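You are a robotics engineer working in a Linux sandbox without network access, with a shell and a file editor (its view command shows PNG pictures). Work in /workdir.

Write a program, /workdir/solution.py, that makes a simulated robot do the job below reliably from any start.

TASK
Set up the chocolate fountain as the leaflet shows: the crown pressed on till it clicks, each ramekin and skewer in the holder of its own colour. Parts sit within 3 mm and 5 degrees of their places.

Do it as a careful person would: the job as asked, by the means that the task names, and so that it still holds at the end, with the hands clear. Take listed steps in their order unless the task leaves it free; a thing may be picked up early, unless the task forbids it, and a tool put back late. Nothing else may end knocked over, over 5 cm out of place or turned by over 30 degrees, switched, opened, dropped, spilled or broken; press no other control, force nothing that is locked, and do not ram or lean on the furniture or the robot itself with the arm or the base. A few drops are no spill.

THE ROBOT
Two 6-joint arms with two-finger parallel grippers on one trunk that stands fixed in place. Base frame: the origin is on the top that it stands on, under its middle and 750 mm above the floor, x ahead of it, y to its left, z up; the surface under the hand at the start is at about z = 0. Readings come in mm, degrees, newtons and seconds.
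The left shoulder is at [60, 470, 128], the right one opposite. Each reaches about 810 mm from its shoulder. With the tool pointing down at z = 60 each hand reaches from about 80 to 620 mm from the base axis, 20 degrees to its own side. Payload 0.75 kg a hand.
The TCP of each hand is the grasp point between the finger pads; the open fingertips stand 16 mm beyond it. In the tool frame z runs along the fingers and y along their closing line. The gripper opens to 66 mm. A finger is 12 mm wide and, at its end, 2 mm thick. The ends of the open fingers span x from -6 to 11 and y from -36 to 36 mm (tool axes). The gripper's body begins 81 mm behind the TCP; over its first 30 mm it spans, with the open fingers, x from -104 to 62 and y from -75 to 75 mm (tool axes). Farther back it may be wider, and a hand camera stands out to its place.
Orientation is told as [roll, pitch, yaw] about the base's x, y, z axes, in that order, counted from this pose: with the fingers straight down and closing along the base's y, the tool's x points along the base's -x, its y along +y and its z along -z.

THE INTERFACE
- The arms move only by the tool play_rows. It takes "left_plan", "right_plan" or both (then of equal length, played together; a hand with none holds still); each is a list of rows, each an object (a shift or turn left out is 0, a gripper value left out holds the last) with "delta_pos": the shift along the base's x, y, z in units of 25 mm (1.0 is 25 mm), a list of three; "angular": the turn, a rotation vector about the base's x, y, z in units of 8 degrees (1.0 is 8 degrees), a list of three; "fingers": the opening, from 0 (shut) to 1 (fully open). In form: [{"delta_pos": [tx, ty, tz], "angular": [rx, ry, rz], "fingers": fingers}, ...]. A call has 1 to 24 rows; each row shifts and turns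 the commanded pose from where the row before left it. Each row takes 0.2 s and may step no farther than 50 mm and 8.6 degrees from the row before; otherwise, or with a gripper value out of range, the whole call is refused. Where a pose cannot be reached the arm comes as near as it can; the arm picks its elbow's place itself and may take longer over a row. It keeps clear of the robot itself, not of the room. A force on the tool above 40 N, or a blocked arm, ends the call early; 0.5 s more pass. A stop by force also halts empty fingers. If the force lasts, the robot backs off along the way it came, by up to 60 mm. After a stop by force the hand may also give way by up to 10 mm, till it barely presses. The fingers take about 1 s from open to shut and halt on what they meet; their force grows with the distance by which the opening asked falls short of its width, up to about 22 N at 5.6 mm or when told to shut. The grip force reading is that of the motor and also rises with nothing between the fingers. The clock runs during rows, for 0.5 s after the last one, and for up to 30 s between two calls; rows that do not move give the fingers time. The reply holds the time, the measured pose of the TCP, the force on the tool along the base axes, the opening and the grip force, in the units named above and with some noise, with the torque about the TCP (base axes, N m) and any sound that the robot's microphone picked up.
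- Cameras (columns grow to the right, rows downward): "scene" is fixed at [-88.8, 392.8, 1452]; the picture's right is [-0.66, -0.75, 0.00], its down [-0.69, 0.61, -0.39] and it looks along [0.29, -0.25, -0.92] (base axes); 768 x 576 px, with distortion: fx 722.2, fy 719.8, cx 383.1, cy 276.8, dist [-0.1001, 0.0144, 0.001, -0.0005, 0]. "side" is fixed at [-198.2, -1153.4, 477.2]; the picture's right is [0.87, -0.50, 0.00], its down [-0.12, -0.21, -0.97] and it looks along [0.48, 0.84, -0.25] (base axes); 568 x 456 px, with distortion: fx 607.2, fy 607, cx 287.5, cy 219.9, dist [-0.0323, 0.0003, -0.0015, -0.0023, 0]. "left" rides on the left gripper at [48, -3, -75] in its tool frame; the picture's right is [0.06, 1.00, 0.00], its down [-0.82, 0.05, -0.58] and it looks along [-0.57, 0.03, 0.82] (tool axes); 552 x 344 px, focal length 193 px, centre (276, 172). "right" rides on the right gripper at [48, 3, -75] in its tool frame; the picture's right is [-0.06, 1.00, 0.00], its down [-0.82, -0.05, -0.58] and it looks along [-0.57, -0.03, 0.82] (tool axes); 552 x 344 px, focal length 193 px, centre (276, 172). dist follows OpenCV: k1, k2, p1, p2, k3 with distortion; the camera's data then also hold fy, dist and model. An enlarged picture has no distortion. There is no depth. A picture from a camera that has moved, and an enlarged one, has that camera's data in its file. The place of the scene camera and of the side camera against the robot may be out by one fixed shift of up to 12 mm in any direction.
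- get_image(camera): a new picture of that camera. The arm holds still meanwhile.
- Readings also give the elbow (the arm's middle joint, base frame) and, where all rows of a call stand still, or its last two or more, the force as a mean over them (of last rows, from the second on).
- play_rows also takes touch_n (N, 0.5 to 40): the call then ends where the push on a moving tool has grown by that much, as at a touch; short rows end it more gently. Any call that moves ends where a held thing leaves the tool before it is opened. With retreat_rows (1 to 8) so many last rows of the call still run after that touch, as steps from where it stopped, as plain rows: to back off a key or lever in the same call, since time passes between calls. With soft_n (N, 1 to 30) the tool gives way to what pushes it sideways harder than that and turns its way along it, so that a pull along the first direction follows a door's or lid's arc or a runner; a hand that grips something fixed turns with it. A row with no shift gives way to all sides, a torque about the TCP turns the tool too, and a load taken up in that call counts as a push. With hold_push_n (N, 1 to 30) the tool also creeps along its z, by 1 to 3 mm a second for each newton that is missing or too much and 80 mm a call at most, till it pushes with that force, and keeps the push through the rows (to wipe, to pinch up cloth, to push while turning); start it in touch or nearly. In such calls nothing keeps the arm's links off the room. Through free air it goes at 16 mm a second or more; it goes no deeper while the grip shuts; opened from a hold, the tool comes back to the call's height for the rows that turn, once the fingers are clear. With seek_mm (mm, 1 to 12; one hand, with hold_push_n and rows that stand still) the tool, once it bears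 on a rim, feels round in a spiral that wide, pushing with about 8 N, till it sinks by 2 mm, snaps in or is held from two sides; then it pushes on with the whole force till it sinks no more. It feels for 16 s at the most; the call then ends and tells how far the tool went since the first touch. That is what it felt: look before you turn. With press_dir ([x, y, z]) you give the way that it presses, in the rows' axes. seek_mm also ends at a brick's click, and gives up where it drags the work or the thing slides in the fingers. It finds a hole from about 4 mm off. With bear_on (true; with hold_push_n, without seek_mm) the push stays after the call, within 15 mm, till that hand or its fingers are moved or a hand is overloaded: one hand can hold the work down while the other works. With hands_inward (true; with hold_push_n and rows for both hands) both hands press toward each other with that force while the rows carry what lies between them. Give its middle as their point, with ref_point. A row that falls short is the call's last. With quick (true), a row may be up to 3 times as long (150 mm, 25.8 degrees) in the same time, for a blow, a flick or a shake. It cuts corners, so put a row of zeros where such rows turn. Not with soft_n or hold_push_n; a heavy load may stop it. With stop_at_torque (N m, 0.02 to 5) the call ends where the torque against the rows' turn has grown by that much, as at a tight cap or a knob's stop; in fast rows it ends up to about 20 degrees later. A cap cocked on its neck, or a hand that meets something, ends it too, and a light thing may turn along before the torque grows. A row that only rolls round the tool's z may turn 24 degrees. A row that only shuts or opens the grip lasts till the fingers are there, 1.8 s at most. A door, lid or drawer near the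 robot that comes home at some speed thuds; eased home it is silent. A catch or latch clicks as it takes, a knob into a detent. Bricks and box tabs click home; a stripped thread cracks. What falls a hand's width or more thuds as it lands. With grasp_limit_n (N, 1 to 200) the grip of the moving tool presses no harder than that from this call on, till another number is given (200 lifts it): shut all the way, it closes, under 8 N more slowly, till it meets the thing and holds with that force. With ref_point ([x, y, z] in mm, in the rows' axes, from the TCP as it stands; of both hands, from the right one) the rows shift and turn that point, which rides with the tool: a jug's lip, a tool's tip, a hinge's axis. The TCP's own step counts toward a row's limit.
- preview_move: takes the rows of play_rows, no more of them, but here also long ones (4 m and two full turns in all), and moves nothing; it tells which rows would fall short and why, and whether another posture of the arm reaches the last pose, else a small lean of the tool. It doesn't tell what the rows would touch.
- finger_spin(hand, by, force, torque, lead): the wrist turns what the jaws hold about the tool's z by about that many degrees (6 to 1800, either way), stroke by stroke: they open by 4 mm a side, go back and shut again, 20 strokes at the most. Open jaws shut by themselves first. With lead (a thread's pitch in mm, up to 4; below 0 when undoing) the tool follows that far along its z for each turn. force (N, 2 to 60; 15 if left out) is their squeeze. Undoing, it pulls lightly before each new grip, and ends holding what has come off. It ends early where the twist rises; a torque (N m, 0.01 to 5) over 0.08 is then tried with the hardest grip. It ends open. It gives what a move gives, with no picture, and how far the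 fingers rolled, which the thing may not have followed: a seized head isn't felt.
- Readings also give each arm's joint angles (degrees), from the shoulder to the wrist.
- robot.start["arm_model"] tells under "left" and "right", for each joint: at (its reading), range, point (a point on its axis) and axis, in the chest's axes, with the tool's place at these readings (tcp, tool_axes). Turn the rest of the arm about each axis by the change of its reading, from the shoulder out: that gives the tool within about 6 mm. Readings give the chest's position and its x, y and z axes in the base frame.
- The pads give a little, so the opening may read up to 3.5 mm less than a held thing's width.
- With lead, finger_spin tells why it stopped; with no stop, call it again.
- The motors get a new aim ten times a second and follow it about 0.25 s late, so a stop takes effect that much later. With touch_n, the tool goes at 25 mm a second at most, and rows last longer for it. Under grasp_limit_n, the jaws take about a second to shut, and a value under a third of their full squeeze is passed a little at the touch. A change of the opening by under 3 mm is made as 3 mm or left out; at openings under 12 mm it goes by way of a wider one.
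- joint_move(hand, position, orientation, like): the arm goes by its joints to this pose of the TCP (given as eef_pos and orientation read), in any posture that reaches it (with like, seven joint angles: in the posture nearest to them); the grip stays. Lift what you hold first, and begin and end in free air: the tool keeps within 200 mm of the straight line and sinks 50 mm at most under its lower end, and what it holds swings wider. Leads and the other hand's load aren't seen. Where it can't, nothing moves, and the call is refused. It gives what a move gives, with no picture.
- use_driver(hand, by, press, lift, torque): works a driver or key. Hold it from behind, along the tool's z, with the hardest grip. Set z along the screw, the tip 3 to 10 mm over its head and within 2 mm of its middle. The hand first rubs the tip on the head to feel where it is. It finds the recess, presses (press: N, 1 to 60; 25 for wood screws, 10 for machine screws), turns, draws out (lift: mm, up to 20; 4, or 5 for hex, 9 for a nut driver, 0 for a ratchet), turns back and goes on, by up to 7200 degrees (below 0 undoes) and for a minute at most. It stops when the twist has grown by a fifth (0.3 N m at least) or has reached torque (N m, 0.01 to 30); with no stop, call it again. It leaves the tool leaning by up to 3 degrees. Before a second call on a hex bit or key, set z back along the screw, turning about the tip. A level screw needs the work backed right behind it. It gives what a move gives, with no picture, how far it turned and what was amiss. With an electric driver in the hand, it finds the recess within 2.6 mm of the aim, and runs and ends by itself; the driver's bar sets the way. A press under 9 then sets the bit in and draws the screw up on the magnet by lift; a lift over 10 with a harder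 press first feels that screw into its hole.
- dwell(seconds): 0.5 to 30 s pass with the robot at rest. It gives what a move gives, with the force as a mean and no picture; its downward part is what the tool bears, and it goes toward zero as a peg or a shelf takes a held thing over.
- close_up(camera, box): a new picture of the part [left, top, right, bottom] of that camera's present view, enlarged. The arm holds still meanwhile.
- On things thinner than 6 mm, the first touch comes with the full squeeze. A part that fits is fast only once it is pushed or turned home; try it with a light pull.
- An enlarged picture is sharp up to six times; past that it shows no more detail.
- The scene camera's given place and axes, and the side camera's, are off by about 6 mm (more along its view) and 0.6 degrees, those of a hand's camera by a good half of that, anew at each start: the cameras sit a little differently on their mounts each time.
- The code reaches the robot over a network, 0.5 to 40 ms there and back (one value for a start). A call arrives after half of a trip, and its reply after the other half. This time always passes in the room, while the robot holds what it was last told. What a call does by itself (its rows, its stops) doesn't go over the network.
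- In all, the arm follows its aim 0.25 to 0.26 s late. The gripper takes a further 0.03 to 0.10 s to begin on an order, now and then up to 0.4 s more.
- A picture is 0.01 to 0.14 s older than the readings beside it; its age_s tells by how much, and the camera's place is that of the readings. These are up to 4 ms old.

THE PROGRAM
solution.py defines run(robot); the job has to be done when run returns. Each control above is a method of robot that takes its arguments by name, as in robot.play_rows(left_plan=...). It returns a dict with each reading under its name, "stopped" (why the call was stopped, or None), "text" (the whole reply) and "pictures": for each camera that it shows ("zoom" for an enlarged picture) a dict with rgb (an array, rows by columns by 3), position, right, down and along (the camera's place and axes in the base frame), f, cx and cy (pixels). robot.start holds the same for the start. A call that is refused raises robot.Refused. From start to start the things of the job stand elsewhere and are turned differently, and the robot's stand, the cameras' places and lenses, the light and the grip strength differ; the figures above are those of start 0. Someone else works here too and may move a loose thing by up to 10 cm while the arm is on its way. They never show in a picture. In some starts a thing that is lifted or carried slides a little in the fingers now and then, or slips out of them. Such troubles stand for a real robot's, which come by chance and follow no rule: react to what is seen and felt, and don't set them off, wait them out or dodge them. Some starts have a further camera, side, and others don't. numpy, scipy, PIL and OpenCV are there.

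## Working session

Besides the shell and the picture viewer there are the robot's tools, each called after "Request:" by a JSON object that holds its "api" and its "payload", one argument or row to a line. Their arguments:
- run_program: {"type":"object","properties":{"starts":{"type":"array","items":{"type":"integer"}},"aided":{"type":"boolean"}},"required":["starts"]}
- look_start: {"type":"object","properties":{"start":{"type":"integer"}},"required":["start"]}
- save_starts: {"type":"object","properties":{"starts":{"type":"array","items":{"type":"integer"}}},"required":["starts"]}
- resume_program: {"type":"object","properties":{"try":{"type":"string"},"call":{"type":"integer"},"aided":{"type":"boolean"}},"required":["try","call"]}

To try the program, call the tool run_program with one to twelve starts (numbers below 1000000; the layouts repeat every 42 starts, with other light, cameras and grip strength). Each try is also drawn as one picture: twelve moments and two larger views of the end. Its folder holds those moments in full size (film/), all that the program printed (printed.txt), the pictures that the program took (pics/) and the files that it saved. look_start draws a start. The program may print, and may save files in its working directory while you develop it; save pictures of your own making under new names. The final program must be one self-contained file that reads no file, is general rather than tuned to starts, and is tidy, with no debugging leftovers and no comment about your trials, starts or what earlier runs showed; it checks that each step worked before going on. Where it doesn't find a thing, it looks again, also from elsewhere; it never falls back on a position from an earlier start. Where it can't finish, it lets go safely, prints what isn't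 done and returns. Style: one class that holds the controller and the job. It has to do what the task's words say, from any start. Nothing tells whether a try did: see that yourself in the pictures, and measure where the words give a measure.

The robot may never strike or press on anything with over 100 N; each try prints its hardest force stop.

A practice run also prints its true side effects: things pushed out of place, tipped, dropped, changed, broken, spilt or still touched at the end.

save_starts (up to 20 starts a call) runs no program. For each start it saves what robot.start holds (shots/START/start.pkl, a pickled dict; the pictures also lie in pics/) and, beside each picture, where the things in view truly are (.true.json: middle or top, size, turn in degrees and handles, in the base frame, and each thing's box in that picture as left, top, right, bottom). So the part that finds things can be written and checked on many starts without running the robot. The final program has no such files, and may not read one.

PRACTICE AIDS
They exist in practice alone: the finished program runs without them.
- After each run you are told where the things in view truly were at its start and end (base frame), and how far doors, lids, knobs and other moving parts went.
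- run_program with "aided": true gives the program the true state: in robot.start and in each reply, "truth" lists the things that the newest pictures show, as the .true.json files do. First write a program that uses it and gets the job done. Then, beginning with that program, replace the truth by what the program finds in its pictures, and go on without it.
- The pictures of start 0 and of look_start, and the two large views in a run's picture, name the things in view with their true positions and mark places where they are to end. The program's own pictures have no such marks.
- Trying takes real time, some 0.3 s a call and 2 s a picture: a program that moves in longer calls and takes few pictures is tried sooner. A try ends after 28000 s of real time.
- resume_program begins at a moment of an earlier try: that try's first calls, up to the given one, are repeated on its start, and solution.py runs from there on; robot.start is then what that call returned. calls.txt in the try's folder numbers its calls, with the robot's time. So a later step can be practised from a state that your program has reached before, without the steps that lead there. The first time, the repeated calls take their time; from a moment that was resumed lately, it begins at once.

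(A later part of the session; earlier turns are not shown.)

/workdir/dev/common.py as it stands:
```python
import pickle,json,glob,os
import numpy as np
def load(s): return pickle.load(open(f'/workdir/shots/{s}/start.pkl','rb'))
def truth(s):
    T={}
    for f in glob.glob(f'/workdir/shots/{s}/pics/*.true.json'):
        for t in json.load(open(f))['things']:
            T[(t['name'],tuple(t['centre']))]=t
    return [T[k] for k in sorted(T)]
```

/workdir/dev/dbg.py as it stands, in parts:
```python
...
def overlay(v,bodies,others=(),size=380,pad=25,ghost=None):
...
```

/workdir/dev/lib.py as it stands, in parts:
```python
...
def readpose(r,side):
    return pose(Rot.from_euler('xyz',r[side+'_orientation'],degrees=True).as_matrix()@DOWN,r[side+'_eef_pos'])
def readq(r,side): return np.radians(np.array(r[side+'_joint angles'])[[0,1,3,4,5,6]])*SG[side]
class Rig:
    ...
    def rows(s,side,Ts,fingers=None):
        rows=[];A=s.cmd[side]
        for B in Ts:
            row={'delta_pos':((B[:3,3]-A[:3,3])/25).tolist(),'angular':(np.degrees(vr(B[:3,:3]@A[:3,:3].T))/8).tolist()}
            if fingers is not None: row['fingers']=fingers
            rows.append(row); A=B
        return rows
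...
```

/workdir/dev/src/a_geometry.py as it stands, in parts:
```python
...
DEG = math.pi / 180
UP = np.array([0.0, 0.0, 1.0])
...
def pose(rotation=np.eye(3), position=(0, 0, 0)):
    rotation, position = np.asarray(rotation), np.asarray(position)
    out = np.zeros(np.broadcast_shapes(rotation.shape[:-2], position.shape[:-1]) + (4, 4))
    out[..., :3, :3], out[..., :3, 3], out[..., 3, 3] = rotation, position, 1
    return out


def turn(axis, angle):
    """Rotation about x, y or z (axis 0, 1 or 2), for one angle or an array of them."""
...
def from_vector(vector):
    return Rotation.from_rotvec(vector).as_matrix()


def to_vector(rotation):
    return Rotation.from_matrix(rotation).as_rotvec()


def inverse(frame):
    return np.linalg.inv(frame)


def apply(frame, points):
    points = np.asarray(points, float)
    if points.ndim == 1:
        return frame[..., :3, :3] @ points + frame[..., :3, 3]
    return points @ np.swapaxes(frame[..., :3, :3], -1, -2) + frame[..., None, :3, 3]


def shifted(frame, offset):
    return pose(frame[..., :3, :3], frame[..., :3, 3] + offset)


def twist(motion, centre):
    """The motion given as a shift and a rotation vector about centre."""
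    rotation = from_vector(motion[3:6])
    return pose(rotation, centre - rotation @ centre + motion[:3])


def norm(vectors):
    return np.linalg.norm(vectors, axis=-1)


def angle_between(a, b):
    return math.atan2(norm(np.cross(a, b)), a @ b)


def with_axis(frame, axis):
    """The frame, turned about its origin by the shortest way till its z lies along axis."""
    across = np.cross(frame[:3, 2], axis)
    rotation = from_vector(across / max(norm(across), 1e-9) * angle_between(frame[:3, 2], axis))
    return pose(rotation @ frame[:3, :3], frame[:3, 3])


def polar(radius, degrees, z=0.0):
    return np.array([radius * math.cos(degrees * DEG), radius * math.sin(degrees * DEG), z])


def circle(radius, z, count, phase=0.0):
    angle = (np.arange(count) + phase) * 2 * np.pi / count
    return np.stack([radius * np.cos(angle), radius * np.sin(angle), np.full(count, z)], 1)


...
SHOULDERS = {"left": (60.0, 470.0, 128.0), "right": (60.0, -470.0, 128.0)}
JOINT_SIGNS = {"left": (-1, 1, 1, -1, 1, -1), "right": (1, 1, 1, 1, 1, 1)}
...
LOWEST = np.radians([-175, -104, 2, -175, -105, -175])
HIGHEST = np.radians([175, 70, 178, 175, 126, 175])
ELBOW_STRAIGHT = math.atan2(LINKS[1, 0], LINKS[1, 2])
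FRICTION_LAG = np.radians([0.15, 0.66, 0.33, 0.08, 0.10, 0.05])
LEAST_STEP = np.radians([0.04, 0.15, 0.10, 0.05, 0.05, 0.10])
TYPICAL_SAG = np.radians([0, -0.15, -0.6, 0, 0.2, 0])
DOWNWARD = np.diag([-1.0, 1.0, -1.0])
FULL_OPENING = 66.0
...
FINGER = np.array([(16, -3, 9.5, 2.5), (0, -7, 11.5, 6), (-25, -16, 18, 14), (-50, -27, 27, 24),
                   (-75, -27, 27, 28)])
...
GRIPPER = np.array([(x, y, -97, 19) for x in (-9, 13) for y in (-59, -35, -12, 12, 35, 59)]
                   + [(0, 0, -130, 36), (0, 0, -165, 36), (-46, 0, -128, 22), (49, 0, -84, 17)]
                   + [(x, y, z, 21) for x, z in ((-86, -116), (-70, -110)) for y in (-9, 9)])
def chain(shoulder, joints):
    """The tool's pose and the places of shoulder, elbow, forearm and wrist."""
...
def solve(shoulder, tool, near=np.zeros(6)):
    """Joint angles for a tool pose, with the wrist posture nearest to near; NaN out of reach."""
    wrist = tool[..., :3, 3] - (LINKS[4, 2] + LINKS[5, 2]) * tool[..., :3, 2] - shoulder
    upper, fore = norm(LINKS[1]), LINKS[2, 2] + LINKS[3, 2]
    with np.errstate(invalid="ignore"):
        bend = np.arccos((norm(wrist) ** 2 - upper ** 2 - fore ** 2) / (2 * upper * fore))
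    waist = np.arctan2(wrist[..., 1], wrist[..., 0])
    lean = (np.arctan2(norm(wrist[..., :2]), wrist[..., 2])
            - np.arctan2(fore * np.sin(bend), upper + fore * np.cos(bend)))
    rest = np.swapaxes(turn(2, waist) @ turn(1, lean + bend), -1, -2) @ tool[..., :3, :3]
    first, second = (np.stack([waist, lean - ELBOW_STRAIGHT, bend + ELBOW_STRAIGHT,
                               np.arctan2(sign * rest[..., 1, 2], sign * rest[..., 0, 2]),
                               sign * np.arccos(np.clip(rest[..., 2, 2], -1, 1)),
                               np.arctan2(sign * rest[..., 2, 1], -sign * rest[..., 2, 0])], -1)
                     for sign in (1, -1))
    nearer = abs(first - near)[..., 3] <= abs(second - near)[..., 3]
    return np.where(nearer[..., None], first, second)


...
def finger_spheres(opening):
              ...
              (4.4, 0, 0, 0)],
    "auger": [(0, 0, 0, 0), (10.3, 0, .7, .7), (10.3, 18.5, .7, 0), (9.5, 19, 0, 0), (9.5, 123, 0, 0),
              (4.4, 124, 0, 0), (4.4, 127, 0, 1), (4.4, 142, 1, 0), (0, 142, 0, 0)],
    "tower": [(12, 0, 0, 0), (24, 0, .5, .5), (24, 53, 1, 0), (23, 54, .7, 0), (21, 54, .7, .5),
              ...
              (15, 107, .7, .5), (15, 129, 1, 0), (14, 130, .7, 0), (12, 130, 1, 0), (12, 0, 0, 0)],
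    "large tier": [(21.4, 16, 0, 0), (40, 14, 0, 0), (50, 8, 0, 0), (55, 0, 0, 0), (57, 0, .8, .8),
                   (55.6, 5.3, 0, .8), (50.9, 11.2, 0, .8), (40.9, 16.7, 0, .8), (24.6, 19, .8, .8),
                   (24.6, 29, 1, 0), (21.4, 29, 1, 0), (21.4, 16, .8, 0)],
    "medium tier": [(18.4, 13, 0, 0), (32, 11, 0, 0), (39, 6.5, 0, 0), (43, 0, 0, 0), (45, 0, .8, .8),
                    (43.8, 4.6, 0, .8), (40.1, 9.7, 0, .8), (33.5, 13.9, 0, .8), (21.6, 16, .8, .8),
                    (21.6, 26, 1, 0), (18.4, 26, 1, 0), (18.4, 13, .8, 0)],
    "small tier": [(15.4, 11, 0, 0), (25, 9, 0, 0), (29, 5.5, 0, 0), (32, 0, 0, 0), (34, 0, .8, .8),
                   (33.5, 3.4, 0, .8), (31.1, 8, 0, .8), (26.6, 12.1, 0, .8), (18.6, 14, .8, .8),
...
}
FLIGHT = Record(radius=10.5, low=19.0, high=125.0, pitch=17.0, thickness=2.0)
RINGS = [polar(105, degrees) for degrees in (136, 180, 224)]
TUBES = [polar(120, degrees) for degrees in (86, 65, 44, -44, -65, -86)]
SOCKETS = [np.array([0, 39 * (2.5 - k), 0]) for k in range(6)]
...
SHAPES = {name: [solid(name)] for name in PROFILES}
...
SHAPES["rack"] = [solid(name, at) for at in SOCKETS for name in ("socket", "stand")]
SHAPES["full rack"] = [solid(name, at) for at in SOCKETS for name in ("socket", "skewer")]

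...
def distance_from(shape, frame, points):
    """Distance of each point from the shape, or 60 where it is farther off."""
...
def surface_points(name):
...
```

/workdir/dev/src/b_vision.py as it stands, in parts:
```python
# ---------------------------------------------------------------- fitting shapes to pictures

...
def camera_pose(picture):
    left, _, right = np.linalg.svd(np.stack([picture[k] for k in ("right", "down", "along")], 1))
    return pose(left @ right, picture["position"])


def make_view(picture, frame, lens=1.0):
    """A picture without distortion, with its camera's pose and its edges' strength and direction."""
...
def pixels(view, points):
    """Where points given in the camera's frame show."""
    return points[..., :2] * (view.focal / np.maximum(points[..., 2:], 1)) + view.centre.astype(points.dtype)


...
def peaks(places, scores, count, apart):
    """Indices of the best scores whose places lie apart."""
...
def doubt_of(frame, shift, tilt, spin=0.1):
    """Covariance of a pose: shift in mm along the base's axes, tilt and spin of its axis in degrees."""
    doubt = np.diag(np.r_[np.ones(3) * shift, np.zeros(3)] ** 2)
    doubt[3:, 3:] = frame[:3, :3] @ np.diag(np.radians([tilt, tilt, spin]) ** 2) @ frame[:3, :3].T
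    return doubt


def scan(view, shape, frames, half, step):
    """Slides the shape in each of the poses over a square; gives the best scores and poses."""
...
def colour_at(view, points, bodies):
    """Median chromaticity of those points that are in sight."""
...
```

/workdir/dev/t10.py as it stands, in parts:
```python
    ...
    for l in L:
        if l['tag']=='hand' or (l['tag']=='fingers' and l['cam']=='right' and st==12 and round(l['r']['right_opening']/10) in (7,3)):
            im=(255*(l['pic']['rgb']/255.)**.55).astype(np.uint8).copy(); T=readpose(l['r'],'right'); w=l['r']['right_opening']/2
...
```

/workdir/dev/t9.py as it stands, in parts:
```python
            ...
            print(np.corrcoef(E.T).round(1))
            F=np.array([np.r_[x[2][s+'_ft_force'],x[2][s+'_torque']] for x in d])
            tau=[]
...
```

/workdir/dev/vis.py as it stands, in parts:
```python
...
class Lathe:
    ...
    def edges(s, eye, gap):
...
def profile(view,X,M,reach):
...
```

View /workdir/dev/a.png

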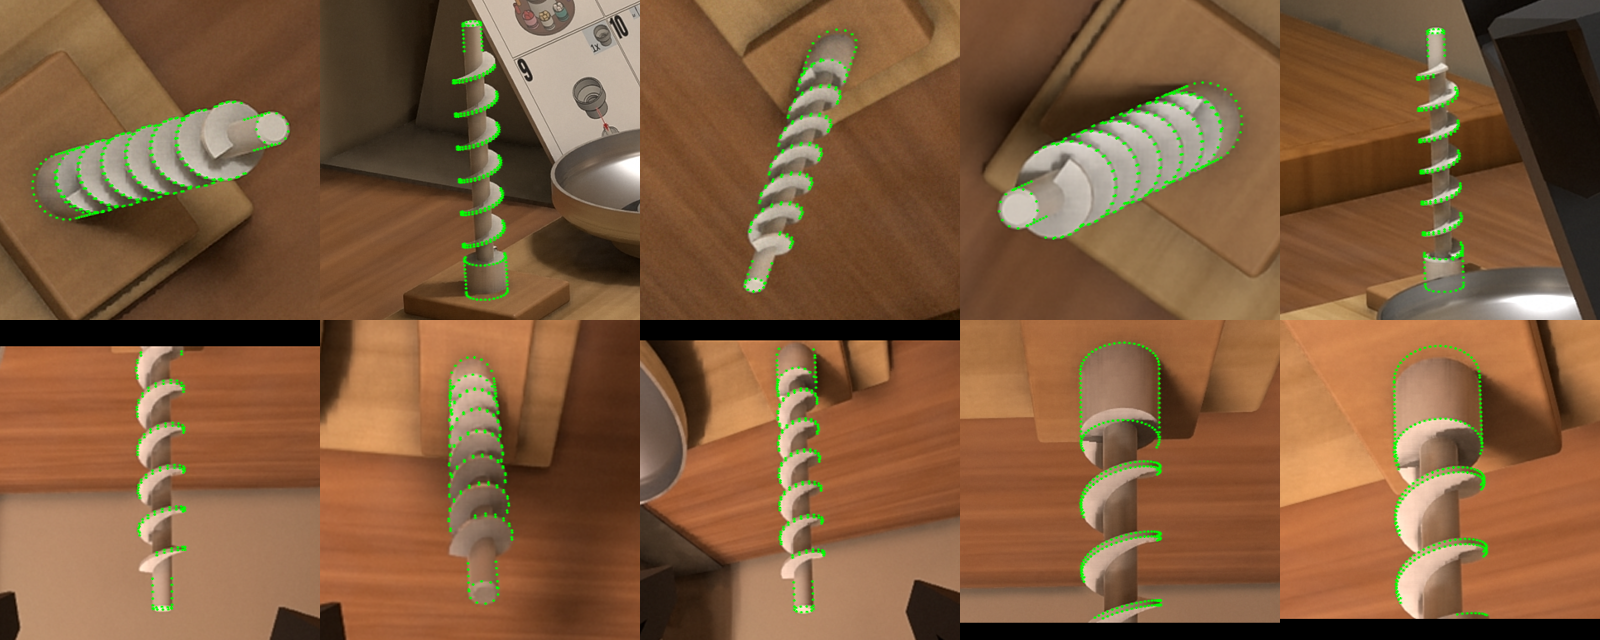

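```bash
cd /workdir/dev/src; python - <<'E'
s=open('a_geometry.py').read()
s=s.replace("(10.3, 18.5, .7, 0), (9.5, 19, 0, 0), (9.5, 123, 0, 0),\n              (4.4, 124, 0, 0), (4.4, 127, 0, 1)","(10.3, 16, .7, 0), (9.3, 16.2, 0, 0), (9.3, 120, 0, 0),\n              (4.4, 121, 0, 0), (4.4, 126, 0, 1)")
s=s.replace("low=19.0, high=125.0, pitch=17.0, thickness=2.0","low=19.0, high=123.0, pitch=17.33, thickness=1.5")
open('a_geometry.py','w').write(s)
E
cat > c_kinds.py <<'E'
# ---------------------------------------------------------------- the job

def kind(width, low, depth, lean, rests, lift, seat, gates, guide=None):
    """How a kind of part is found, held and fitted.

    width: across the place where it is gripped; low: height on it of the fingers' lowest corner;
    depth: how far the fingertips reach past its axis; lean: the tool's best angle to that axis;
    rests: tilts in which it may lie about; lift: how far it is raised to come free;
    seat: height of its foot over the base's; guide: the part that it is lined up with;
    gates: for each narrow place on the way down, the height over the seat at which it is met,
    the height on the part that meets it, and how nearly it has to be hit.
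    """
    return Record(width=width, low=low, depth=depth, lean=lean, rests=rests, lift=lift, seat=seat,
                  gates=gates, guide=guide)


KINDS = {
    "ramekin": kind(54, 16, 13, 15, (0, 22, 69, 90), 30, 12, [(6, 0, 1.0)]),
    "basin": kind(58, 6, 7, 10, (0, 8), 30, 66, [(18, 0, 0.8), (6, 0, 0.9)]),
    "auger": kind(9, 126, 10, 20, (0, 90), 35, 69.7, [(14.3, 0, 0.8)]),
    "tower": kind(42, 59, 13, 45, (0, 87), 30, 69.7, [(142, 0, 2.0), (124, 0, 0.9), (12.3, 0, 0.9)], "auger"),
    "large tier": kind(49.2, 20.3, 5, 20, (0, 12), 30, 107.7, [(88, 16, 2.5), (53, 16, 1.5), (28, 16, 0.5)], "tower"),
    "medium tier": kind(43.2, 17.3, 5, 20, (0, 13), 30, 138.7, [(60, 13, 2.5), (48, 13, 1.5), (25, 13, 0.5)], "tower"),
    "small tier": kind(37.2, 15.3, 5, 20, (0, 15), 30, 165.7, [(35, 11, 2.5), (23, 11, 0.5)], "tower"),
    "crown": kind(50, 14, 8, 20, (0, 25, 68, 90), 30, 190.4, [(21, 0, 2.5), (9.3, 0, 0.5)], "tower"),
    "skewer": kind(12, 108, 13, 15, (0, 88), 42, 12, [(30, 0, 1.2)]),
}
BY_THE_ROD = kind(4, 60, 9, 70, (), 42, None, [])
STACK = ("basin", "auger", "tower", "large tier", "medium tier", "small tier", "crown")
BOARD_TOP = 12.0
BOARD = (np.array([-277.0, -143.0]), np.array([33.0, 702.0]))
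WORKSPACE = [(x, y) for x in (210, 460) for y in (-440, -200, 40, 280, 500)]
CELL = 127
FOUND = 0.42


E
cat > d_job.py <<'E'
class FountainJob:
    """The controller of both arms and the job that they do."""

    def __init__(self, robot):
        self.robot = robot
        self.reading = robot.start
        self.overview = robot.start["pictures"]["scene"]
        self.scene_fix = np.eye(4)
        self.arms = {side: self.new_arm(side) for side in SHOULDERS}
        self.base = self.rack = None
        self.fixtures = []
        self.parts = []

    def new_arm(self, side):
        tool, picture = self.read_tool(side), self.robot.start["pictures"][side]
        mount = inverse(tool) @ camera_pose(picture)
        return Record(side=side, command=tool, sag=TYPICAL_SAG.copy(), way=np.zeros(6), picture=picture,
                      offsets=np.zeros(6), shoulder=np.array(SHOULDERS[side]), told_mount=mount, mount=mount,
                      lens=1.0, opening=FULL_OPENING, part=None, hold=None, parked=False)

    # ------------------------------------------------------------ moving

    def read_tool(self, side):
        rotation = Rotation.from_euler("xyz", self.reading[side + "_orientation"], degrees=True).as_matrix()
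        return pose(rotation @ DOWNWARD, self.reading[side + "_eef_pos"])

    def read_joints(self, side, tool=None):
        told = np.radians(self.reading[side + "_joint angles"])[[0, 1, 3, 4, 5, 6]] * JOINT_SIGNS[side]
        joints = solve(SHOULDERS[side], self.read_tool(side) if tool is None else tool, told)
        return joints if abs(joints - told).max() < 2 * DEG else told

    def joints(self, arm):
        return self.read_joints(arm.side) + arm.offsets

    def tool(self, arm):
        return chain(arm.shoulder, self.joints(arm))[0]

    def play(self, arm, targets, **options):
        """Sends the poses as rows.  False if the robot stopped short."""
        rows = []
        for target in targets:
            shift = target[:3, 3] - arm.command[:3, 3]
            rotation = to_vector(target[:3, :3] @ arm.command[:3, :3].T) / DEG
            count = max(1, math.ceil(max(norm(shift) / 49, norm(rotation) / 8.5)))
            rows += [{"delta_pos": (shift / count / 25).tolist(), "angular": (rotation / count / 8).tolist(),
                      "fingers": 0.0 if arm.part else arm.opening / FULL_OPENING}] * count
            arm.command = target
        for first in range(0, len(rows), 24):
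            self.reading = self.robot.play_rows(**{arm.side + "_plan": rows[first:first + 24]}, **options)
            if self.reading["stopped"]:
                arm.command, arm.way = self.read_tool(arm.side), np.zeros(6)
                return False
        return True

    def follow(self, arm, path, learn=1.0):
        """Moves through the joint angles, leading each joint by its sag and its friction."""
        start = self.joints(arm)
        passed, moved, commands = start, np.zeros(6, bool), []
        arm.way, arm.parked = 0.6 * arm.way, False
        for joints in path:
            moving = abs(joints - passed) > LEAST_STEP
            arm.way = np.where(moving, np.sign(joints - passed), arm.way)
            passed, moved = np.where(moving, joints, passed), moved | moving
            commands.append(passed - arm.offsets + arm.sag + FRICTION_LAG * arm.way)
        through = self.play(arm, chain(SHOULDERS[arm.side], np.array(commands + commands[-1:]))[0])
        if through:
            arm.sag = np.clip(arm.sag + learn * moved * (passed - self.joints(arm)), -2.5 * DEG, 2.5 * DEG)
        return through

    def line(self, arm, goal, step):
        """Joint angles along the straight way of the tool to the goal."""
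        start, joints = self.tool(arm), self.joints(arm)
        shift, rotation = goal[:3, 3] - start[:3, 3], to_vector(goal[:3, :3] @ start[:3, :3].T)
        count, path = math.ceil(max(norm(shift) / step, norm(rotation) / (5 * DEG), 1)), []
        for share in np.arange(1, count + 1) / count:
            joints = solve(arm.shoulder, pose(from_vector(share * rotation) @ start[:3, :3],
                                              start[:3, 3] + share * shift), joints)
            path.append(joints)
        if np.isnan(path).any():
            raise RuntimeError("out of reach")
        return path

    def glide(self, arm, goal, step=12, learn=0.5):
        if not self.follow(arm, self.line(arm, goal, step), learn):
            raise RuntimeError("the arm was stopped: " + self.reading["stopped"])

    def settle(self, arm, goal, point, aside, below, above):
        """Corrects the tool's pose till a point that rides with it is near enough to its aim."""
        for _ in range(7):
            tool = self.tool(arm)
            error = apply(tool, point) - apply(goal, point)
            level = -below <= error[2] <= above
            if level and norm(error[:2]) <= aside and norm(to_vector(tool[:3, :3] @ goal[:3, :3].T)) < DEG:
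                return
            self.glide(arm, shifted(goal, UP * (error[2] - 0.3) * level), step=4)

    def grip(self, arm, opening):
        self.reading = self.robot.play_rows(**{arm.side + "_plan": [{"fingers": opening / FULL_OPENING}]})

    # ------------------------------------------------------------ keeping clear

    def spheres(self, arm, joints, opening, load=None):
        """Centres and radii of spheres that cover the arm and the load, a part and its hold."""
        tool, (shoulder, elbow, _, wrist) = chain(arm.shoulder, joints)
        hand = [finger_spheres(round(opening)), GRIPPER]
        if load:
            points = apply(load[1], surface_points(load[0].kind))
            hand.append(np.c_[points, np.zeros(len(points))])
        hand = np.concatenate(hand)
        links = [wrist + share * (elbow - wrist) for share in np.linspace(0, 1, 7)]
        links += [elbow + share * (shoulder - elbow) for share in (0.2, 0.4, 0.6)]
        return (np.concatenate([apply(tool, hand[:, :3]), np.stack(links, -2)], -2),
                np.r_[hand[:, 3], np.full(len(links), 40)])

    def on_board(self, points, margin):
        local = apply(inverse(self.rack), points)[..., :2]
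        return ((local > BOARD[0] - margin) & (local < BOARD[1] + margin)).all(-1)

    def clearance(self, arm, joints, opening, load=None, ignore=(), close=()):
        """For each set of joint angles, the least gap to the room.  Near the close parts less will do."""
        centres, radii = self.spheres(arm, joints, opening, load)
        points = centres.reshape(-1, 3)
        gap = np.minimum(norm(points[:, :2]) - 45, 60)
        if self.rack is not None:
            x, y, z = apply(inverse(self.rack), points).T
            gap = np.minimum(gap, np.maximum.reduce([(30 - x + 0.25 * z) * 0.97, z - 330, abs(y - 277) - 260]))
            gap = np.minimum(gap, np.maximum(points[:, 1] + 560, points[:, 2] - 70))
            gap = np.minimum(gap, points[:, 2] - BOARD_TOP * self.on_board(points, 8) + 4)
        for thing in self.fixtures + self.parts:
            if thing.frame is not None and not thing.held and not any(thing is other for other in ignore):
                slack = 6 * any(thing is other for other in close)
                gap = np.minimum(gap, distance_from(SHAPES[thing.kind], thing.frame, points) + slack)
        for other in self.arms.values():
            if other is not arm and not other.parked:
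                for centre, radius in zip(*self.spheres(other, self.joints(other), other.opening)):
                    gap = np.minimum(gap, norm(points - centre) - radius)
        return (gap.reshape(centres.shape[:-1]) - radii).min(-1)

    def travel(self, arm, goal):
        """Takes the shortest clear way to the goal's joint angles, if need be over raised waypoints."""
        start = self.joints(arm)
        load = (arm.part, arm.hold) if arm.part else None
        opening = max(arm.opening, self.reading[arm.side + "_opening"])
        ends = self.clearance(arm, np.array([start, goal]), opening, load)
        routes = [self.joint_path(arm, [start, first, second, goal])
                  for first in self.raised(arm, start) for second in self.raised(arm, goal)]
        for path, gone in sorted(routes, key=lambda route: route[1][-1]):
            need = np.minimum(18, np.minimum(ends[0] + 0.2 * gone, ends[1] + 0.2 * (gone[-1] - gone)) - 3)
            if (self.clearance(arm, path, opening, load) >= need).all():
                break
        else:
            raise RuntimeError("no clear way")
        if not self.follow(arm, np.r_[path[3:-1:3], path[-2:]]):
            raise RuntimeError("the arm was stopped: " + self.reading["stopped"])
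        if abs(self.joints(arm) - goal).max() > 8 * DEG:
            raise RuntimeError("the arm did not arrive")

    @staticmethod
    def raised(arm, joints):
        tool = chain(arm.shoulder, joints)[0]
        inward = -polar(1, joints[0] / DEG)
        offsets = np.array([up * UP + back * inward for up, back in
                            ((40, 0), (30, 60), (100, 0), (100, 90), (170, 40), (170, 160), (260, 120), (260, 260))])
        found = solve(arm.shoulder, shifted(tool, offsets), joints)
        return [joints] + list(found[((found > LOWEST) & (found < HIGHEST)).all(1)])

    @staticmethod
    def joint_path(arm, stations):
        """Joint angles through the stations in steps of about 12 mm, and the way gone at each."""
        path, gone = [stations[0]], [0.0]
        for start, end in zip(stations, stations[1:]):
            tools = chain(arm.shoulder, np.linspace(start, end, 5))[0]
            length = max(norm(np.diff(tools[:, :3, 3], axis=0)).sum(), 250 * abs(end - start).max())
            count = math.ceil(length / 12)
            path += list(np.linspace(start, end, count + 1)[1:])
            gone += list(np.linspace(gone[-1], gone[-1] + length, count + 1)[1:])
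        return np.array(path), np.array(gone)

    def park(self, arm):
        """Folds the arm away to its own side, out of the scene camera's view."""
        if not arm.parked:
            side = np.sign(arm.shoulder[1])
            self.travel(arm, np.radians([side * 50, -15, 85, 0, 100, 0]))
            arm.parked = True

    # ------------------------------------------------------------ looking

    def take_view(self, camera, points=None, margin=0.0):
        """A view from the scene or a hand camera, enlarged to the points and a margin round them."""
        arm = self.arms.get(camera)
        whole = arm.picture if arm else self.overview
        height, width = whole["rgb"].shape[:2]
        centre, half = np.array([width, height]) / 2, height / 2
        if points is not None:
            frame = self.tool(arm) @ arm.mount if arm else self.scene_fix @ camera_pose(whole)
            local = apply(inverse(frame), np.reshape(points, (-1, 3)))
            depth = np.maximum(local[:, 2:], 30)
            flat = local[:, :2] / depth
            if whole.get("dist") is not None:
                flat = flat * (1 + whole["dist"][0] * (flat ** 2).sum(1, keepdims=True))
            low, high = (np.clip((whole["cx"], whole["cy"]) + whole["f"] * corner, 0, (width, height))
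                         for corner in ((flat - margin / depth).min(0), (flat + margin / depth).max(0)))
            half = np.clip(((high - low) / (width, height)).max(), 1 / 6, 1) * height / 2
            centre = (low + high) / 2
        reach = np.array([half * width / height, half])
        centre = np.clip(centre, reach, (width, height) - reach)
        box = np.clip(np.r_[centre - reach, centre + reach], 0, (width, height) * 2)
        picture = self.robot.close_up(camera=camera, box=box.tolist())["pictures"]["zoom"]
        if not arm:
            return make_view(picture, self.scene_fix @ camera_pose(picture))
        told = self.read_joints(camera, camera_pose(picture) @ inverse(arm.told_mount))
        view = make_view(picture, chain(arm.shoulder, told + arm.offsets)[0] @ arm.mount, arm.lens)
        view.told = told
        self.mask_fingers(arm, view)
        return view

    def mask_fingers(self, arm, view):
        inner = self.reading[arm.side + "_opening"] / 2
        for side in (-1, 1):
            sections = [pixels(view, apply(inverse(arm.mount), [
                (x, side * y, z + 1) for x in (low - 1, high + 1) for y in (inner - 0.3, inner + thick + 3)]))
                for z, low, high, thick in FINGER[:-1]]
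            for pair in zip(sections, sections[1:]):
                cv2.fillConvexPoly(view.mask, cv2.convexHull(np.concatenate(pair).astype(np.int32)), 1)

    def bodies(self, things):
        return [(SHAPES[thing.kind], thing.frame) for thing in things]

    def others(self, things):
        return self.bodies(other for other in self.fixtures + self.parts
                           if other.frame is not None and not any(other is thing for thing in things))

    @staticmethod
    def middle(name, frame):
        return apply(frame, SHAPES[name][0].middle)

    def fit_part(self, view, name, frame, shift, tilt, others):
        """Score and pose of a part that lies within about shift mm and tilt degrees of frame."""
        best = None
        for spin in np.arange(6 if name == "auger" else 1) * np.pi / 3:
            guess = frame @ pose(turn(2, spin))
            fit = locate(view, [(SHAPES[name], guess)], self.middle(name, guess),
                         doubt_of(guess, shift, tilt, 25 if name == "auger" else 0.1), others)
            if best is None or fit.merit > best[0].merit:
                best = fit, fit.move @ guess
        return best[0].score, best[1]

    def look_at(self, camera, part, shift, tilt, view=None):
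        """Finds a part again near where it should be.  False if it doesn't show there."""
        view = view or self.take_view(camera, apply(part.frame, surface_points(part.kind)), 6 + 2 * np.max(shift))
        others = self.others([part])
        score, frame = self.fit_part(view, part.kind, part.frame, shift, tilt, others)
        if score < FOUND + 0.1:
            wider = self.fit_part(view, part.kind, part.frame, 2.5 * np.asarray(shift), 3 * tilt, others)
            if wider[0] > score + 0.05:
                score, frame = wider
        if score >= FOUND:
            part.frame = frame
        return score >= FOUND

    def look_in_hand(self, arm, view=None):
        """Measures how the part really sits between the fingers."""
        part = arm.part
        if self.reading[arm.side + "_opening"] < arm.opening - 5:
            raise RuntimeError("the " + part.kind + " slipped out")
        part.frame = self.tool(arm) @ arm.hold
        view = view or self.take_view(arm.side, apply(part.frame, surface_points(part.kind)), 10)
        tool = view.frame @ inverse(arm.mount)
        part.frame = tool @ arm.hold
        if not self.look_at(arm.side, part, 1.5, 2.5, view):
            raise RuntimeError("the " + part.kind + " doesn't show in the hand")
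        arm.hold = inverse(tool) @ part.frame

    # ------------------------------------------------------------ calibrating

    def find_base(self):
        view = self.take_view("scene")
        frames = [pose(turn(2, yaw * DEG), (x, y, BOARD_TOP))
                  for yaw in range(0, 360, 8) for x in (350,) for y in (-110, 130)]
        rough = sorted(scan(view, SHAPES["base"], frames, 130, 6), key=lambda found: -found[0])[:4]
        view = self.take_view("scene", rough[0][1][:3, 3], 180)
        fits = [(locate(view, [(SHAPES["base"], frame)], frame[:3, 3], doubt_of(frame, 7, 0.7, 4)), frame)
                for _, frame in rough]
        fit, frame = max(fits, key=lambda pair: pair[0].score)
        if fit.score < 0.35:
            raise RuntimeError("the base doesn't show")
        return fit.move @ frame

    def lookouts(self, arm):
        """Joint angles from which the hand camera sees the base in many different ways."""
        centre = self.base.frame[:3, 3] + 40 * UP
        bearing = math.atan2(*(centre - arm.shoulder)[1::-1]) / DEG
        found = []
        for aside, lean, roll in ((0, 5, 0), (-35, 20, 0), (-20, 30, 70), (0, 40, 110), (0, 25, 30), (15, -10, 0),
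                                  (40, 20, 0), (20, 30, -70), (0, 40, -110)):
            rotation = turn(2, (bearing + aside) * DEG) @ turn(1, -lean * DEG) @ DOWNWARD @ turn(2, roll * DEG)
            camera = pose(rotation) @ arm.mount
            tools = pose(rotation, centre - camera[:3, 3] - np.arange(200, 400, 20)[:, None] * camera[:3, 2])
            for joints in solve(arm.shoulder, tools):
                if self.strain(joints) < 6:
                    centres, radii = self.spheres(arm, joints, FULL_OPENING)
                    if (centres[:, 2] - radii)[:-3].min() > 195 and self.clearance(arm, joints, FULL_OPENING) > 30:
                        found.append(joints)
                        break
        return found

    def calibrate(self):
        """Finds each arm's joint offsets and camera mount, and the base's true place, from views of it."""
        sightings, rough = [], self.base.frame
        for arm in self.arms.values():
            for joints in self.lookouts(arm):
                self.travel(arm, joints)
                view = self.take_view(arm.side, apply(self.base.frame, circle(140, 20, 12)), 15)
                doubt = np.diag([6.0] * 3 + [3 * DEG] * 3) ** 2
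                fit = locate(view, self.bodies([self.base]), view.frame[:3, 3], doubt, lens_doubt=0.01)
                if fit.score >= FOUND:
                    loose = fit.doubt + np.diag([0.4] * 3 + [0.1 * DEG] * 3 + [0.001]) ** 2
                    sightings.append(Record(side=arm.side, told=view.told, lens=arm.lens * (1 + fit.motion[6]),
                                            camera=inverse(fit.move @ self.base.frame) @ view.frame,
                                            weight=inverse(np.linalg.cholesky(loose))))
                    self.adjust(sightings, rough)
            self.park(arm)
            if sum(seen.side == arm.side for seen in sightings) < 4:
                raise RuntimeError("the " + arm.side + " hand's camera doesn't see the base")

    def adjust(self, sightings, rough):
        spread = np.r_[10, 10, DEG, np.tile(np.r_[np.radians([1, 1.5, 1.5, 2, 2, 3]), [2] * 3, [4] * 3,
                                                  [0.4 * DEG] * 3, 0.008], 2)]

        def errors(values):
            values = values * spread
            self.base.frame = pose(turn(2, math.atan2(rough[1, 0], rough[0, 0]) + values[2]),
                                   np.r_[rough[:2, 3] + values[:2], BOARD_TOP])
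            out = [values / spread]
            for arm, own in zip(self.arms.values(), values[3:].reshape(2, -1)):
                arm.offsets, arm.shoulder, arm.lens = own[:6], SHOULDERS[arm.side] + own[6:9], 1 + own[15]
                arm.mount = arm.told_mount @ twist(own[9:15], np.zeros(3))
                mine = [seen for seen in sightings if seen.side == arm.side]
                if mine:
                    model = chain(arm.shoulder, np.array([seen.told for seen in mine]) + arm.offsets)[0] @ arm.mount
                    real = self.base.frame @ np.array([seen.camera for seen in mine])
                    off = np.c_[model[:, :3, 3] - real[:, :3, 3],
                                to_vector(model[:, :3, :3] @ np.swapaxes(real[:, :3, :3], 1, 2)),
                                [seen.lens - arm.lens for seen in mine]]
                    out += [seen.weight @ row for seen, row in zip(mine, off)]
            return np.concatenate(out)

        errors(least_squares(errors, np.zeros(len(spread)), loss="soft_l1", f_scale=2, max_nfev=12).x)

    def register_scene(self):
        """Corrects the scene camera's pose so that it shows the base where the hands found it."""
        view = self.take_view("scene", self.base.frame[:3, 3], 170)
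        centre = self.base.frame[:3, 3]
        lever = np.eye(6)
        lever[:3, 3:] = np.cross(np.eye(3), centre - view.frame[:3, 3]).T
        doubt = lever @ np.diag([7.0] * 3 + [0.5 * DEG] * 3) ** 2 @ lever.T
        fit = locate(view, self.bodies([self.base]), centre, doubt)
        if fit.score >= 0.35:
            self.scene_fix = inverse(fit.move) @ self.scene_fix

    # ------------------------------------------------------------ finding the parts

    @staticmethod
    def resting_poses(name, tilts, place):
        middle, frames = SHAPES[name][0].middle, []
        for tilt in tilts:
            count = max(1, round(2 * np.pi * math.sin(tilt * DEG) * SHAPES[name][0].radius / 10))
            for bearing in np.arange(count) * 2 * np.pi / count:
                rotation = turn(2, bearing) @ turn(1, tilt * DEG)
                height = -(surface_points(name) @ rotation[2]).min() + (BOARD_TOP / 2 if tilt else BOARD_TOP)
                frames.append(pose(rotation, np.r_[place - (rotation @ middle)[:2], height]))
        return frames

    def is_free(self, part, frame):
        """Whether the part could lie there without being inside something else."""
        points = apply(frame, surface_points(part.kind))
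        centre = self.middle(part.kind, frame)
        if not 50 < centre[0] < 620 or not -570 < centre[1] < 640 or not -9 < points[:, 2].min() < 130:
            return False
        for thing in self.fixtures + self.parts:
            if thing is not part and thing.frame is not None and thing.kind not in ("stand", "rack"):
                there = self.middle(thing.kind, thing.frame)
                reach = SHAPES[thing.kind][0].profile[:, 0].max()
                if norm((centre - there)[:2]) < 0.8 * reach and thing.kind != "base":
                    return False
                if (distance_from(SHAPES[thing.kind], thing.frame, points) < 1).mean() > 0.08:
                    return False
        return True

    def search(self, part, tiles, scans):
        """Looks for the part all over the tiles, first upright, then in every way that it can lie."""
        name, rests = part.kind, KINDS[part.kind].rests
        best = (0.0, None)
        for tilts in (rests[:1], rests):
            found = []
            for tilt, (k, (place, view)) in itertools.product(tilts, enumerate(tiles)):
                if (name, tilt, k) not in scans:
                    scans[name, tilt, k] = [(score, frame, view) for score, frame in scan(
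                        view, SHAPES[name], self.resting_poses(name, [tilt], place), CELL, 5)]
                found += scans[name, tilt, k]
            found.sort(key=lambda item: -item[0])
            found = list(itertools.islice((item for item in found if self.is_free(part, item[1])), 80))
            if not found:
                continue
            places = np.array([np.r_[self.middle(name, frame), 30 * frame[:3, 2]] for _, frame, _ in found])
            fits = [self.fit_part(found[k][2], name, found[k][1], (4, 4, 6), 6, self.others([part]))
                    for k in peaks(places, np.array([item[0] for item in found]), 4 * len(tilts), 12)]
            for _, frame in sorted(fits, key=lambda fit: -fit[0])[:len(tilts)]:
                view = self.take_view("scene", apply(frame, surface_points(name)), 15)
                score, frame = self.fit_part(view, name, frame, (2, 2, 5), 5, self.others([part]))
                if score > best[0] and self.is_free(part, frame):
                    best = score, frame, view
                if best[0] > 0.7:
                    break
            if best[0] > 0.7:
                break
        if best[0] >= FOUND:
            part.frame = best[1]
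            part.colour = self.part_colour(part, best[2])

    def part_colour(self, part, view):
        if part.kind == "ramekin":
            points = circle(25.9, 35.1, 60) if part.frame[2, 2] > 0.6 else circle(27.1, 24, 60)
            points = apply(part.frame, points)
            return colour_at(view, points[np.argsort(points[:, 2])[40:]], self.bodies([part]))
        points = np.concatenate([circle(5.6, 126.8, 16), circle(3, 128.1, 16), circle(6.1, 105, 16)])
        return colour_at(view, apply(part.frame, points), self.bodies([part]))

    def take_tiles(self):
        square = np.array([(x, y, z) for x in (-CELL, CELL) for y in (-CELL, CELL) for z in (0, 60)])
        return [(np.array(place), self.take_view("scene", square + np.r_[place, 0], 45)) for place in WORKSPACE]

    def find_rack(self, tiles):
        found = []
        for place, view in tiles:
            frames = [pose(turn(2, yaw * DEG), np.r_[place, 2 * BOARD_TOP]) for yaw in (-6, -3, 0, 3, 6)]
            found += scan(view, SHAPES["full rack"], frames, CELL, 3)
        fits = []
        rough = max(found, key=lambda item: item[0])[1]
        view = self.take_view("scene", apply(rough, [(0, y, z) for y in (-150, 150) for z in (0, 130)]), 15)
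        for frame in (rough @ pose(position=(0, 39 * k, 0)) for k in range(-2, 3)):
            fit = locate(view, [(SHAPES["full rack"], frame)], frame[:3, 3], doubt_of(frame, 3, 0.3, 2))
            fits.append((fit.score, fit.move @ frame))
        score, frame = max(fits, key=lambda fit: fit[0])
        if score < 0.25:
            raise RuntimeError("the skewers' rack doesn't show")
        return frame, view

    def add_part(self, name, frame=None):
        self.parts.append(Record(kind=name, frame=frame, colour=None, holder=None, held=False, placed=False))
        return self.parts[-1]

    def survey(self):
        """Finds all parts, and for each ramekin and skewer the holder of its colour."""
        tiles, scans = self.take_tiles(), {}
        rack, view = self.find_rack(tiles)
        self.rack = pose(rack[:3, :3], rack[:3, 3] * (1, 1, 0))
        self.fixtures.append(Record(kind="rack", frame=rack, held=False))
        for socket in SOCKETS:
            part = self.add_part("skewer", rack @ pose(position=socket))
            fit = locate(view, self.bodies([part]), part.frame[:3, 3], doubt_of(part.frame, 0.7, 2), self.others([part]))
            part.frame = fit.move @ part.frame
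            part.colour = self.part_colour(part, view)
        for name in ("basin", "large tier", "medium tier", "small tier", "tower", "auger") + ("ramekin",) * 3 + ("crown",):
            part = self.add_part(name)
            self.search(part, tiles, scans)
            if name == "auger" and part.frame is not None:
                self.fixtures.append(Record(kind="stand", frame=part.frame, held=False))
        view = self.take_view("scene", self.base.frame[:3, 3], 150)
        for name, places, radius, height in (("ramekin", RINGS, 25.8, 18.1), ("skewer", TUBES, 6.6, 42.1)):
            parts = [part for part in self.parts if part.kind == name and part.colour is not None]
            colours = np.array([colour_at(view, apply(self.base.frame, at + circle(radius, height, 40)),
                                          self.bodies([self.base])) for at in places])
            for i, k in zip(*linear_sum_assignment([norm(colours - part.colour) ** 2 for part in parts])):
                parts[i].holder = places[k]

    def find_again(self, part):
        """With the arms out of the way, checks where the loose parts are and seeks those that have gone."""
        for arm in self.arms.values():
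            self.park(arm)
        if part.frame is not None and self.look_at("scene", part, (2, 2, 3), 3):
            return
        part.frame = None
        self.search(part, self.take_tiles(), {})

    # ------------------------------------------------------------ choosing grips

    @staticmethod
    def strain(joints):
        """How awkward a posture is; infinite where the arm can't take it."""
        bend, wrist = joints[..., 2] - ELBOW_STRAIGHT, abs(joints[..., 4])
        margin = np.minimum(joints - LOWEST, HIGHEST - joints).min(-1)
        cost = (np.maximum(0, 45 - bend / DEG) / 22) ** 2 + (np.maximum(0, 30 - wrist / DEG) / 12) ** 2
        cost = cost + (joints[..., 3] / 1.3) ** 2 + (joints[..., 5] / 2.5) ** 2 + np.maximum(0, 15 - margin / DEG) / 10
        return np.where((margin > 5 * DEG) & (bend > 15 * DEG) & (wrist > 8 * DEG), cost, np.inf)

    @staticmethod
    def hold_for(grip, lean):
        """The part's pose in the tool's frame when the tool leans by so many degrees from its axis."""
        rotation = turn(1, -lean * DEG) @ DOWNWARD
        height = grip.low + grip.depth * math.cos(lean * DEG) + 6.25 * abs(math.sin(lean * DEG))
        return inverse(pose(rotation, height * UP - rotation @ (3.2, 0, FINGER[0, 0] - grip.depth)))

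    @staticmethod
    def wide_enough(grip):
        return min(FULL_OPENING, max(grip.width + 12, 24))

    @staticmethod
    def way_out(tool, frame, name):
        """The shift that takes the open fingers off a part."""
        back = -tool[..., :3, 2] + 0.4 * UP
        tips = apply(inverse(frame), apply(tool, (3, 0, FINGER[0, 0])))
        above = np.maximum(0, SHAPES[name][0].profile[:, 1].max() - tips[..., 2])
        return back / norm(back)[..., None] * (28 + np.minimum(above, 25))[..., None]

    def stances(self, arm, part, grip, hold, frame, rise, spins, ignore=()):
        """Cost and tool pose for each way round a part at frame: to come or go open, and to lift or lower it."""
        tools = frame @ pose(turn(2, spins)) @ inverse(hold)
        out = self.way_out(tools, frame, part.kind)
        joints = solve(arm.shoulder, tools)
        cost = self.strain(joints)
        moves = [solve(arm.shoulder, shifted(tools, shift), joints) for shift in (out / 2, out, rise * UP / 2, rise * UP)]
        for moved in moves:
            cost = np.maximum(cost, self.strain(moved))
            cost[abs(moved - joints).max(1) > 50 * DEG] = np.inf
        able = np.flatnonzero(cost < np.inf)
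        if len(able):
            was, part.frame, held, part.held = part.frame, frame, part.held, False
            gaps = [self.clearance(arm, posture[able], self.wide_enough(grip), ignore=ignore, close=[part]) + more
                    for posture, more in ((joints, 0), (moves[0], 0), (moves[1], -3))]
            part.frame, part.held = was, held
            gaps += [self.clearance(arm, posture[able], grip.width, ignore=(part,) + ignore) for posture in moves[2:]]
            gaps = np.array(gaps)
            cost[able] += np.where(gaps.min(0) < 2.5, np.inf, (np.maximum(0, 14 - gaps) ** 2).sum(0) / 50)
        return cost, tools

    def best_stance(self, arm, part, grip, hold, frame, rise, near=None, ignore=()):
        """The cheapest of the stances; with near, among those close to that tool pose."""
        spins = np.arange(0, 360, 10) * DEG
        if near is not None:
            between = inverse(frame) @ near @ hold
            spins = math.atan2(between[1, 0] - between[0, 1], between[0, 0] + between[1, 1]) + np.r_[0, spins[1:4] / 2, -spins[1:4] / 2]
        cost, tools = self.stances(arm, part, grip, hold, frame, rise, spins, ignore)
        if near is not None:
            cost[1:] += 2
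        return cost.min(), tools[cost.argmin()]

    def plan(self, part, goal, rise, arms=None, grip=None):
        """The best arm and lean to take the part where it lies and bring it to the goal, or None."""
        grip, best = grip or KINDS[part.kind], None
        for arm, lean in itertools.product(arms or self.arms.values(), range(-80, 90, 5)):
            cost = ((lean - grip.lean) / 30) ** 2
            if best is None or cost < best.cost:
                hold = self.hold_for(grip, lean)
                more, tool = self.best_stance(arm, part, grip, hold, part.frame, grip.lift)
                if more < np.inf and goal is not None:
                    more += self.best_stance(arm, part, grip, hold, goal, rise)[0]
                if cost + more < (best.cost if best else np.inf):
                    best = Record(cost=cost + more, arm=arm, grip=grip, hold=hold, tool=tool, lean=lean)
        return best

    # ------------------------------------------------------------ taking and placing

    def seat(self, part):
        """Where the part belongs, given what has been put up so far."""
        details = KINDS[part.kind]
        if details.guide == "tower":
            return self.part("tower").frame @ pose(position=(details.seat - KINDS["tower"].seat) * UP)
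        return self.base.frame @ pose(position=details.seat * UP + (0 if part.holder is None else part.holder))

    def part(self, name):
        return next(part for part in self.parts if part.kind == name)

    def pick(self, part, plan):
        """Looks at the part from close by, grips it and lifts it."""
        arm, grip = plan.arm, plan.grip
        arm.opening = self.wide_enough(grip)
        tool = plan.tool
        self.travel(arm, solve(arm.shoulder, shifted(tool, self.way_out(tool, part.frame, part.kind)),
                               solve(arm.shoulder, tool)))
        if not self.look_at(arm.side, part, 3, 3):
            raise RuntimeError("the " + part.kind + " is not where it was")
        cost, tool = self.best_stance(arm, part, grip, plan.hold, part.frame, grip.lift, near=tool)
        if cost == np.inf:
            raise RuntimeError("no room for the fingers at the " + part.kind)
        out = self.way_out(tool, part.frame, part.kind)
        self.glide(arm, shifted(tool, 0.6 * out))
        self.glide(arm, shifted(tool, 0.1 * out), step=8)
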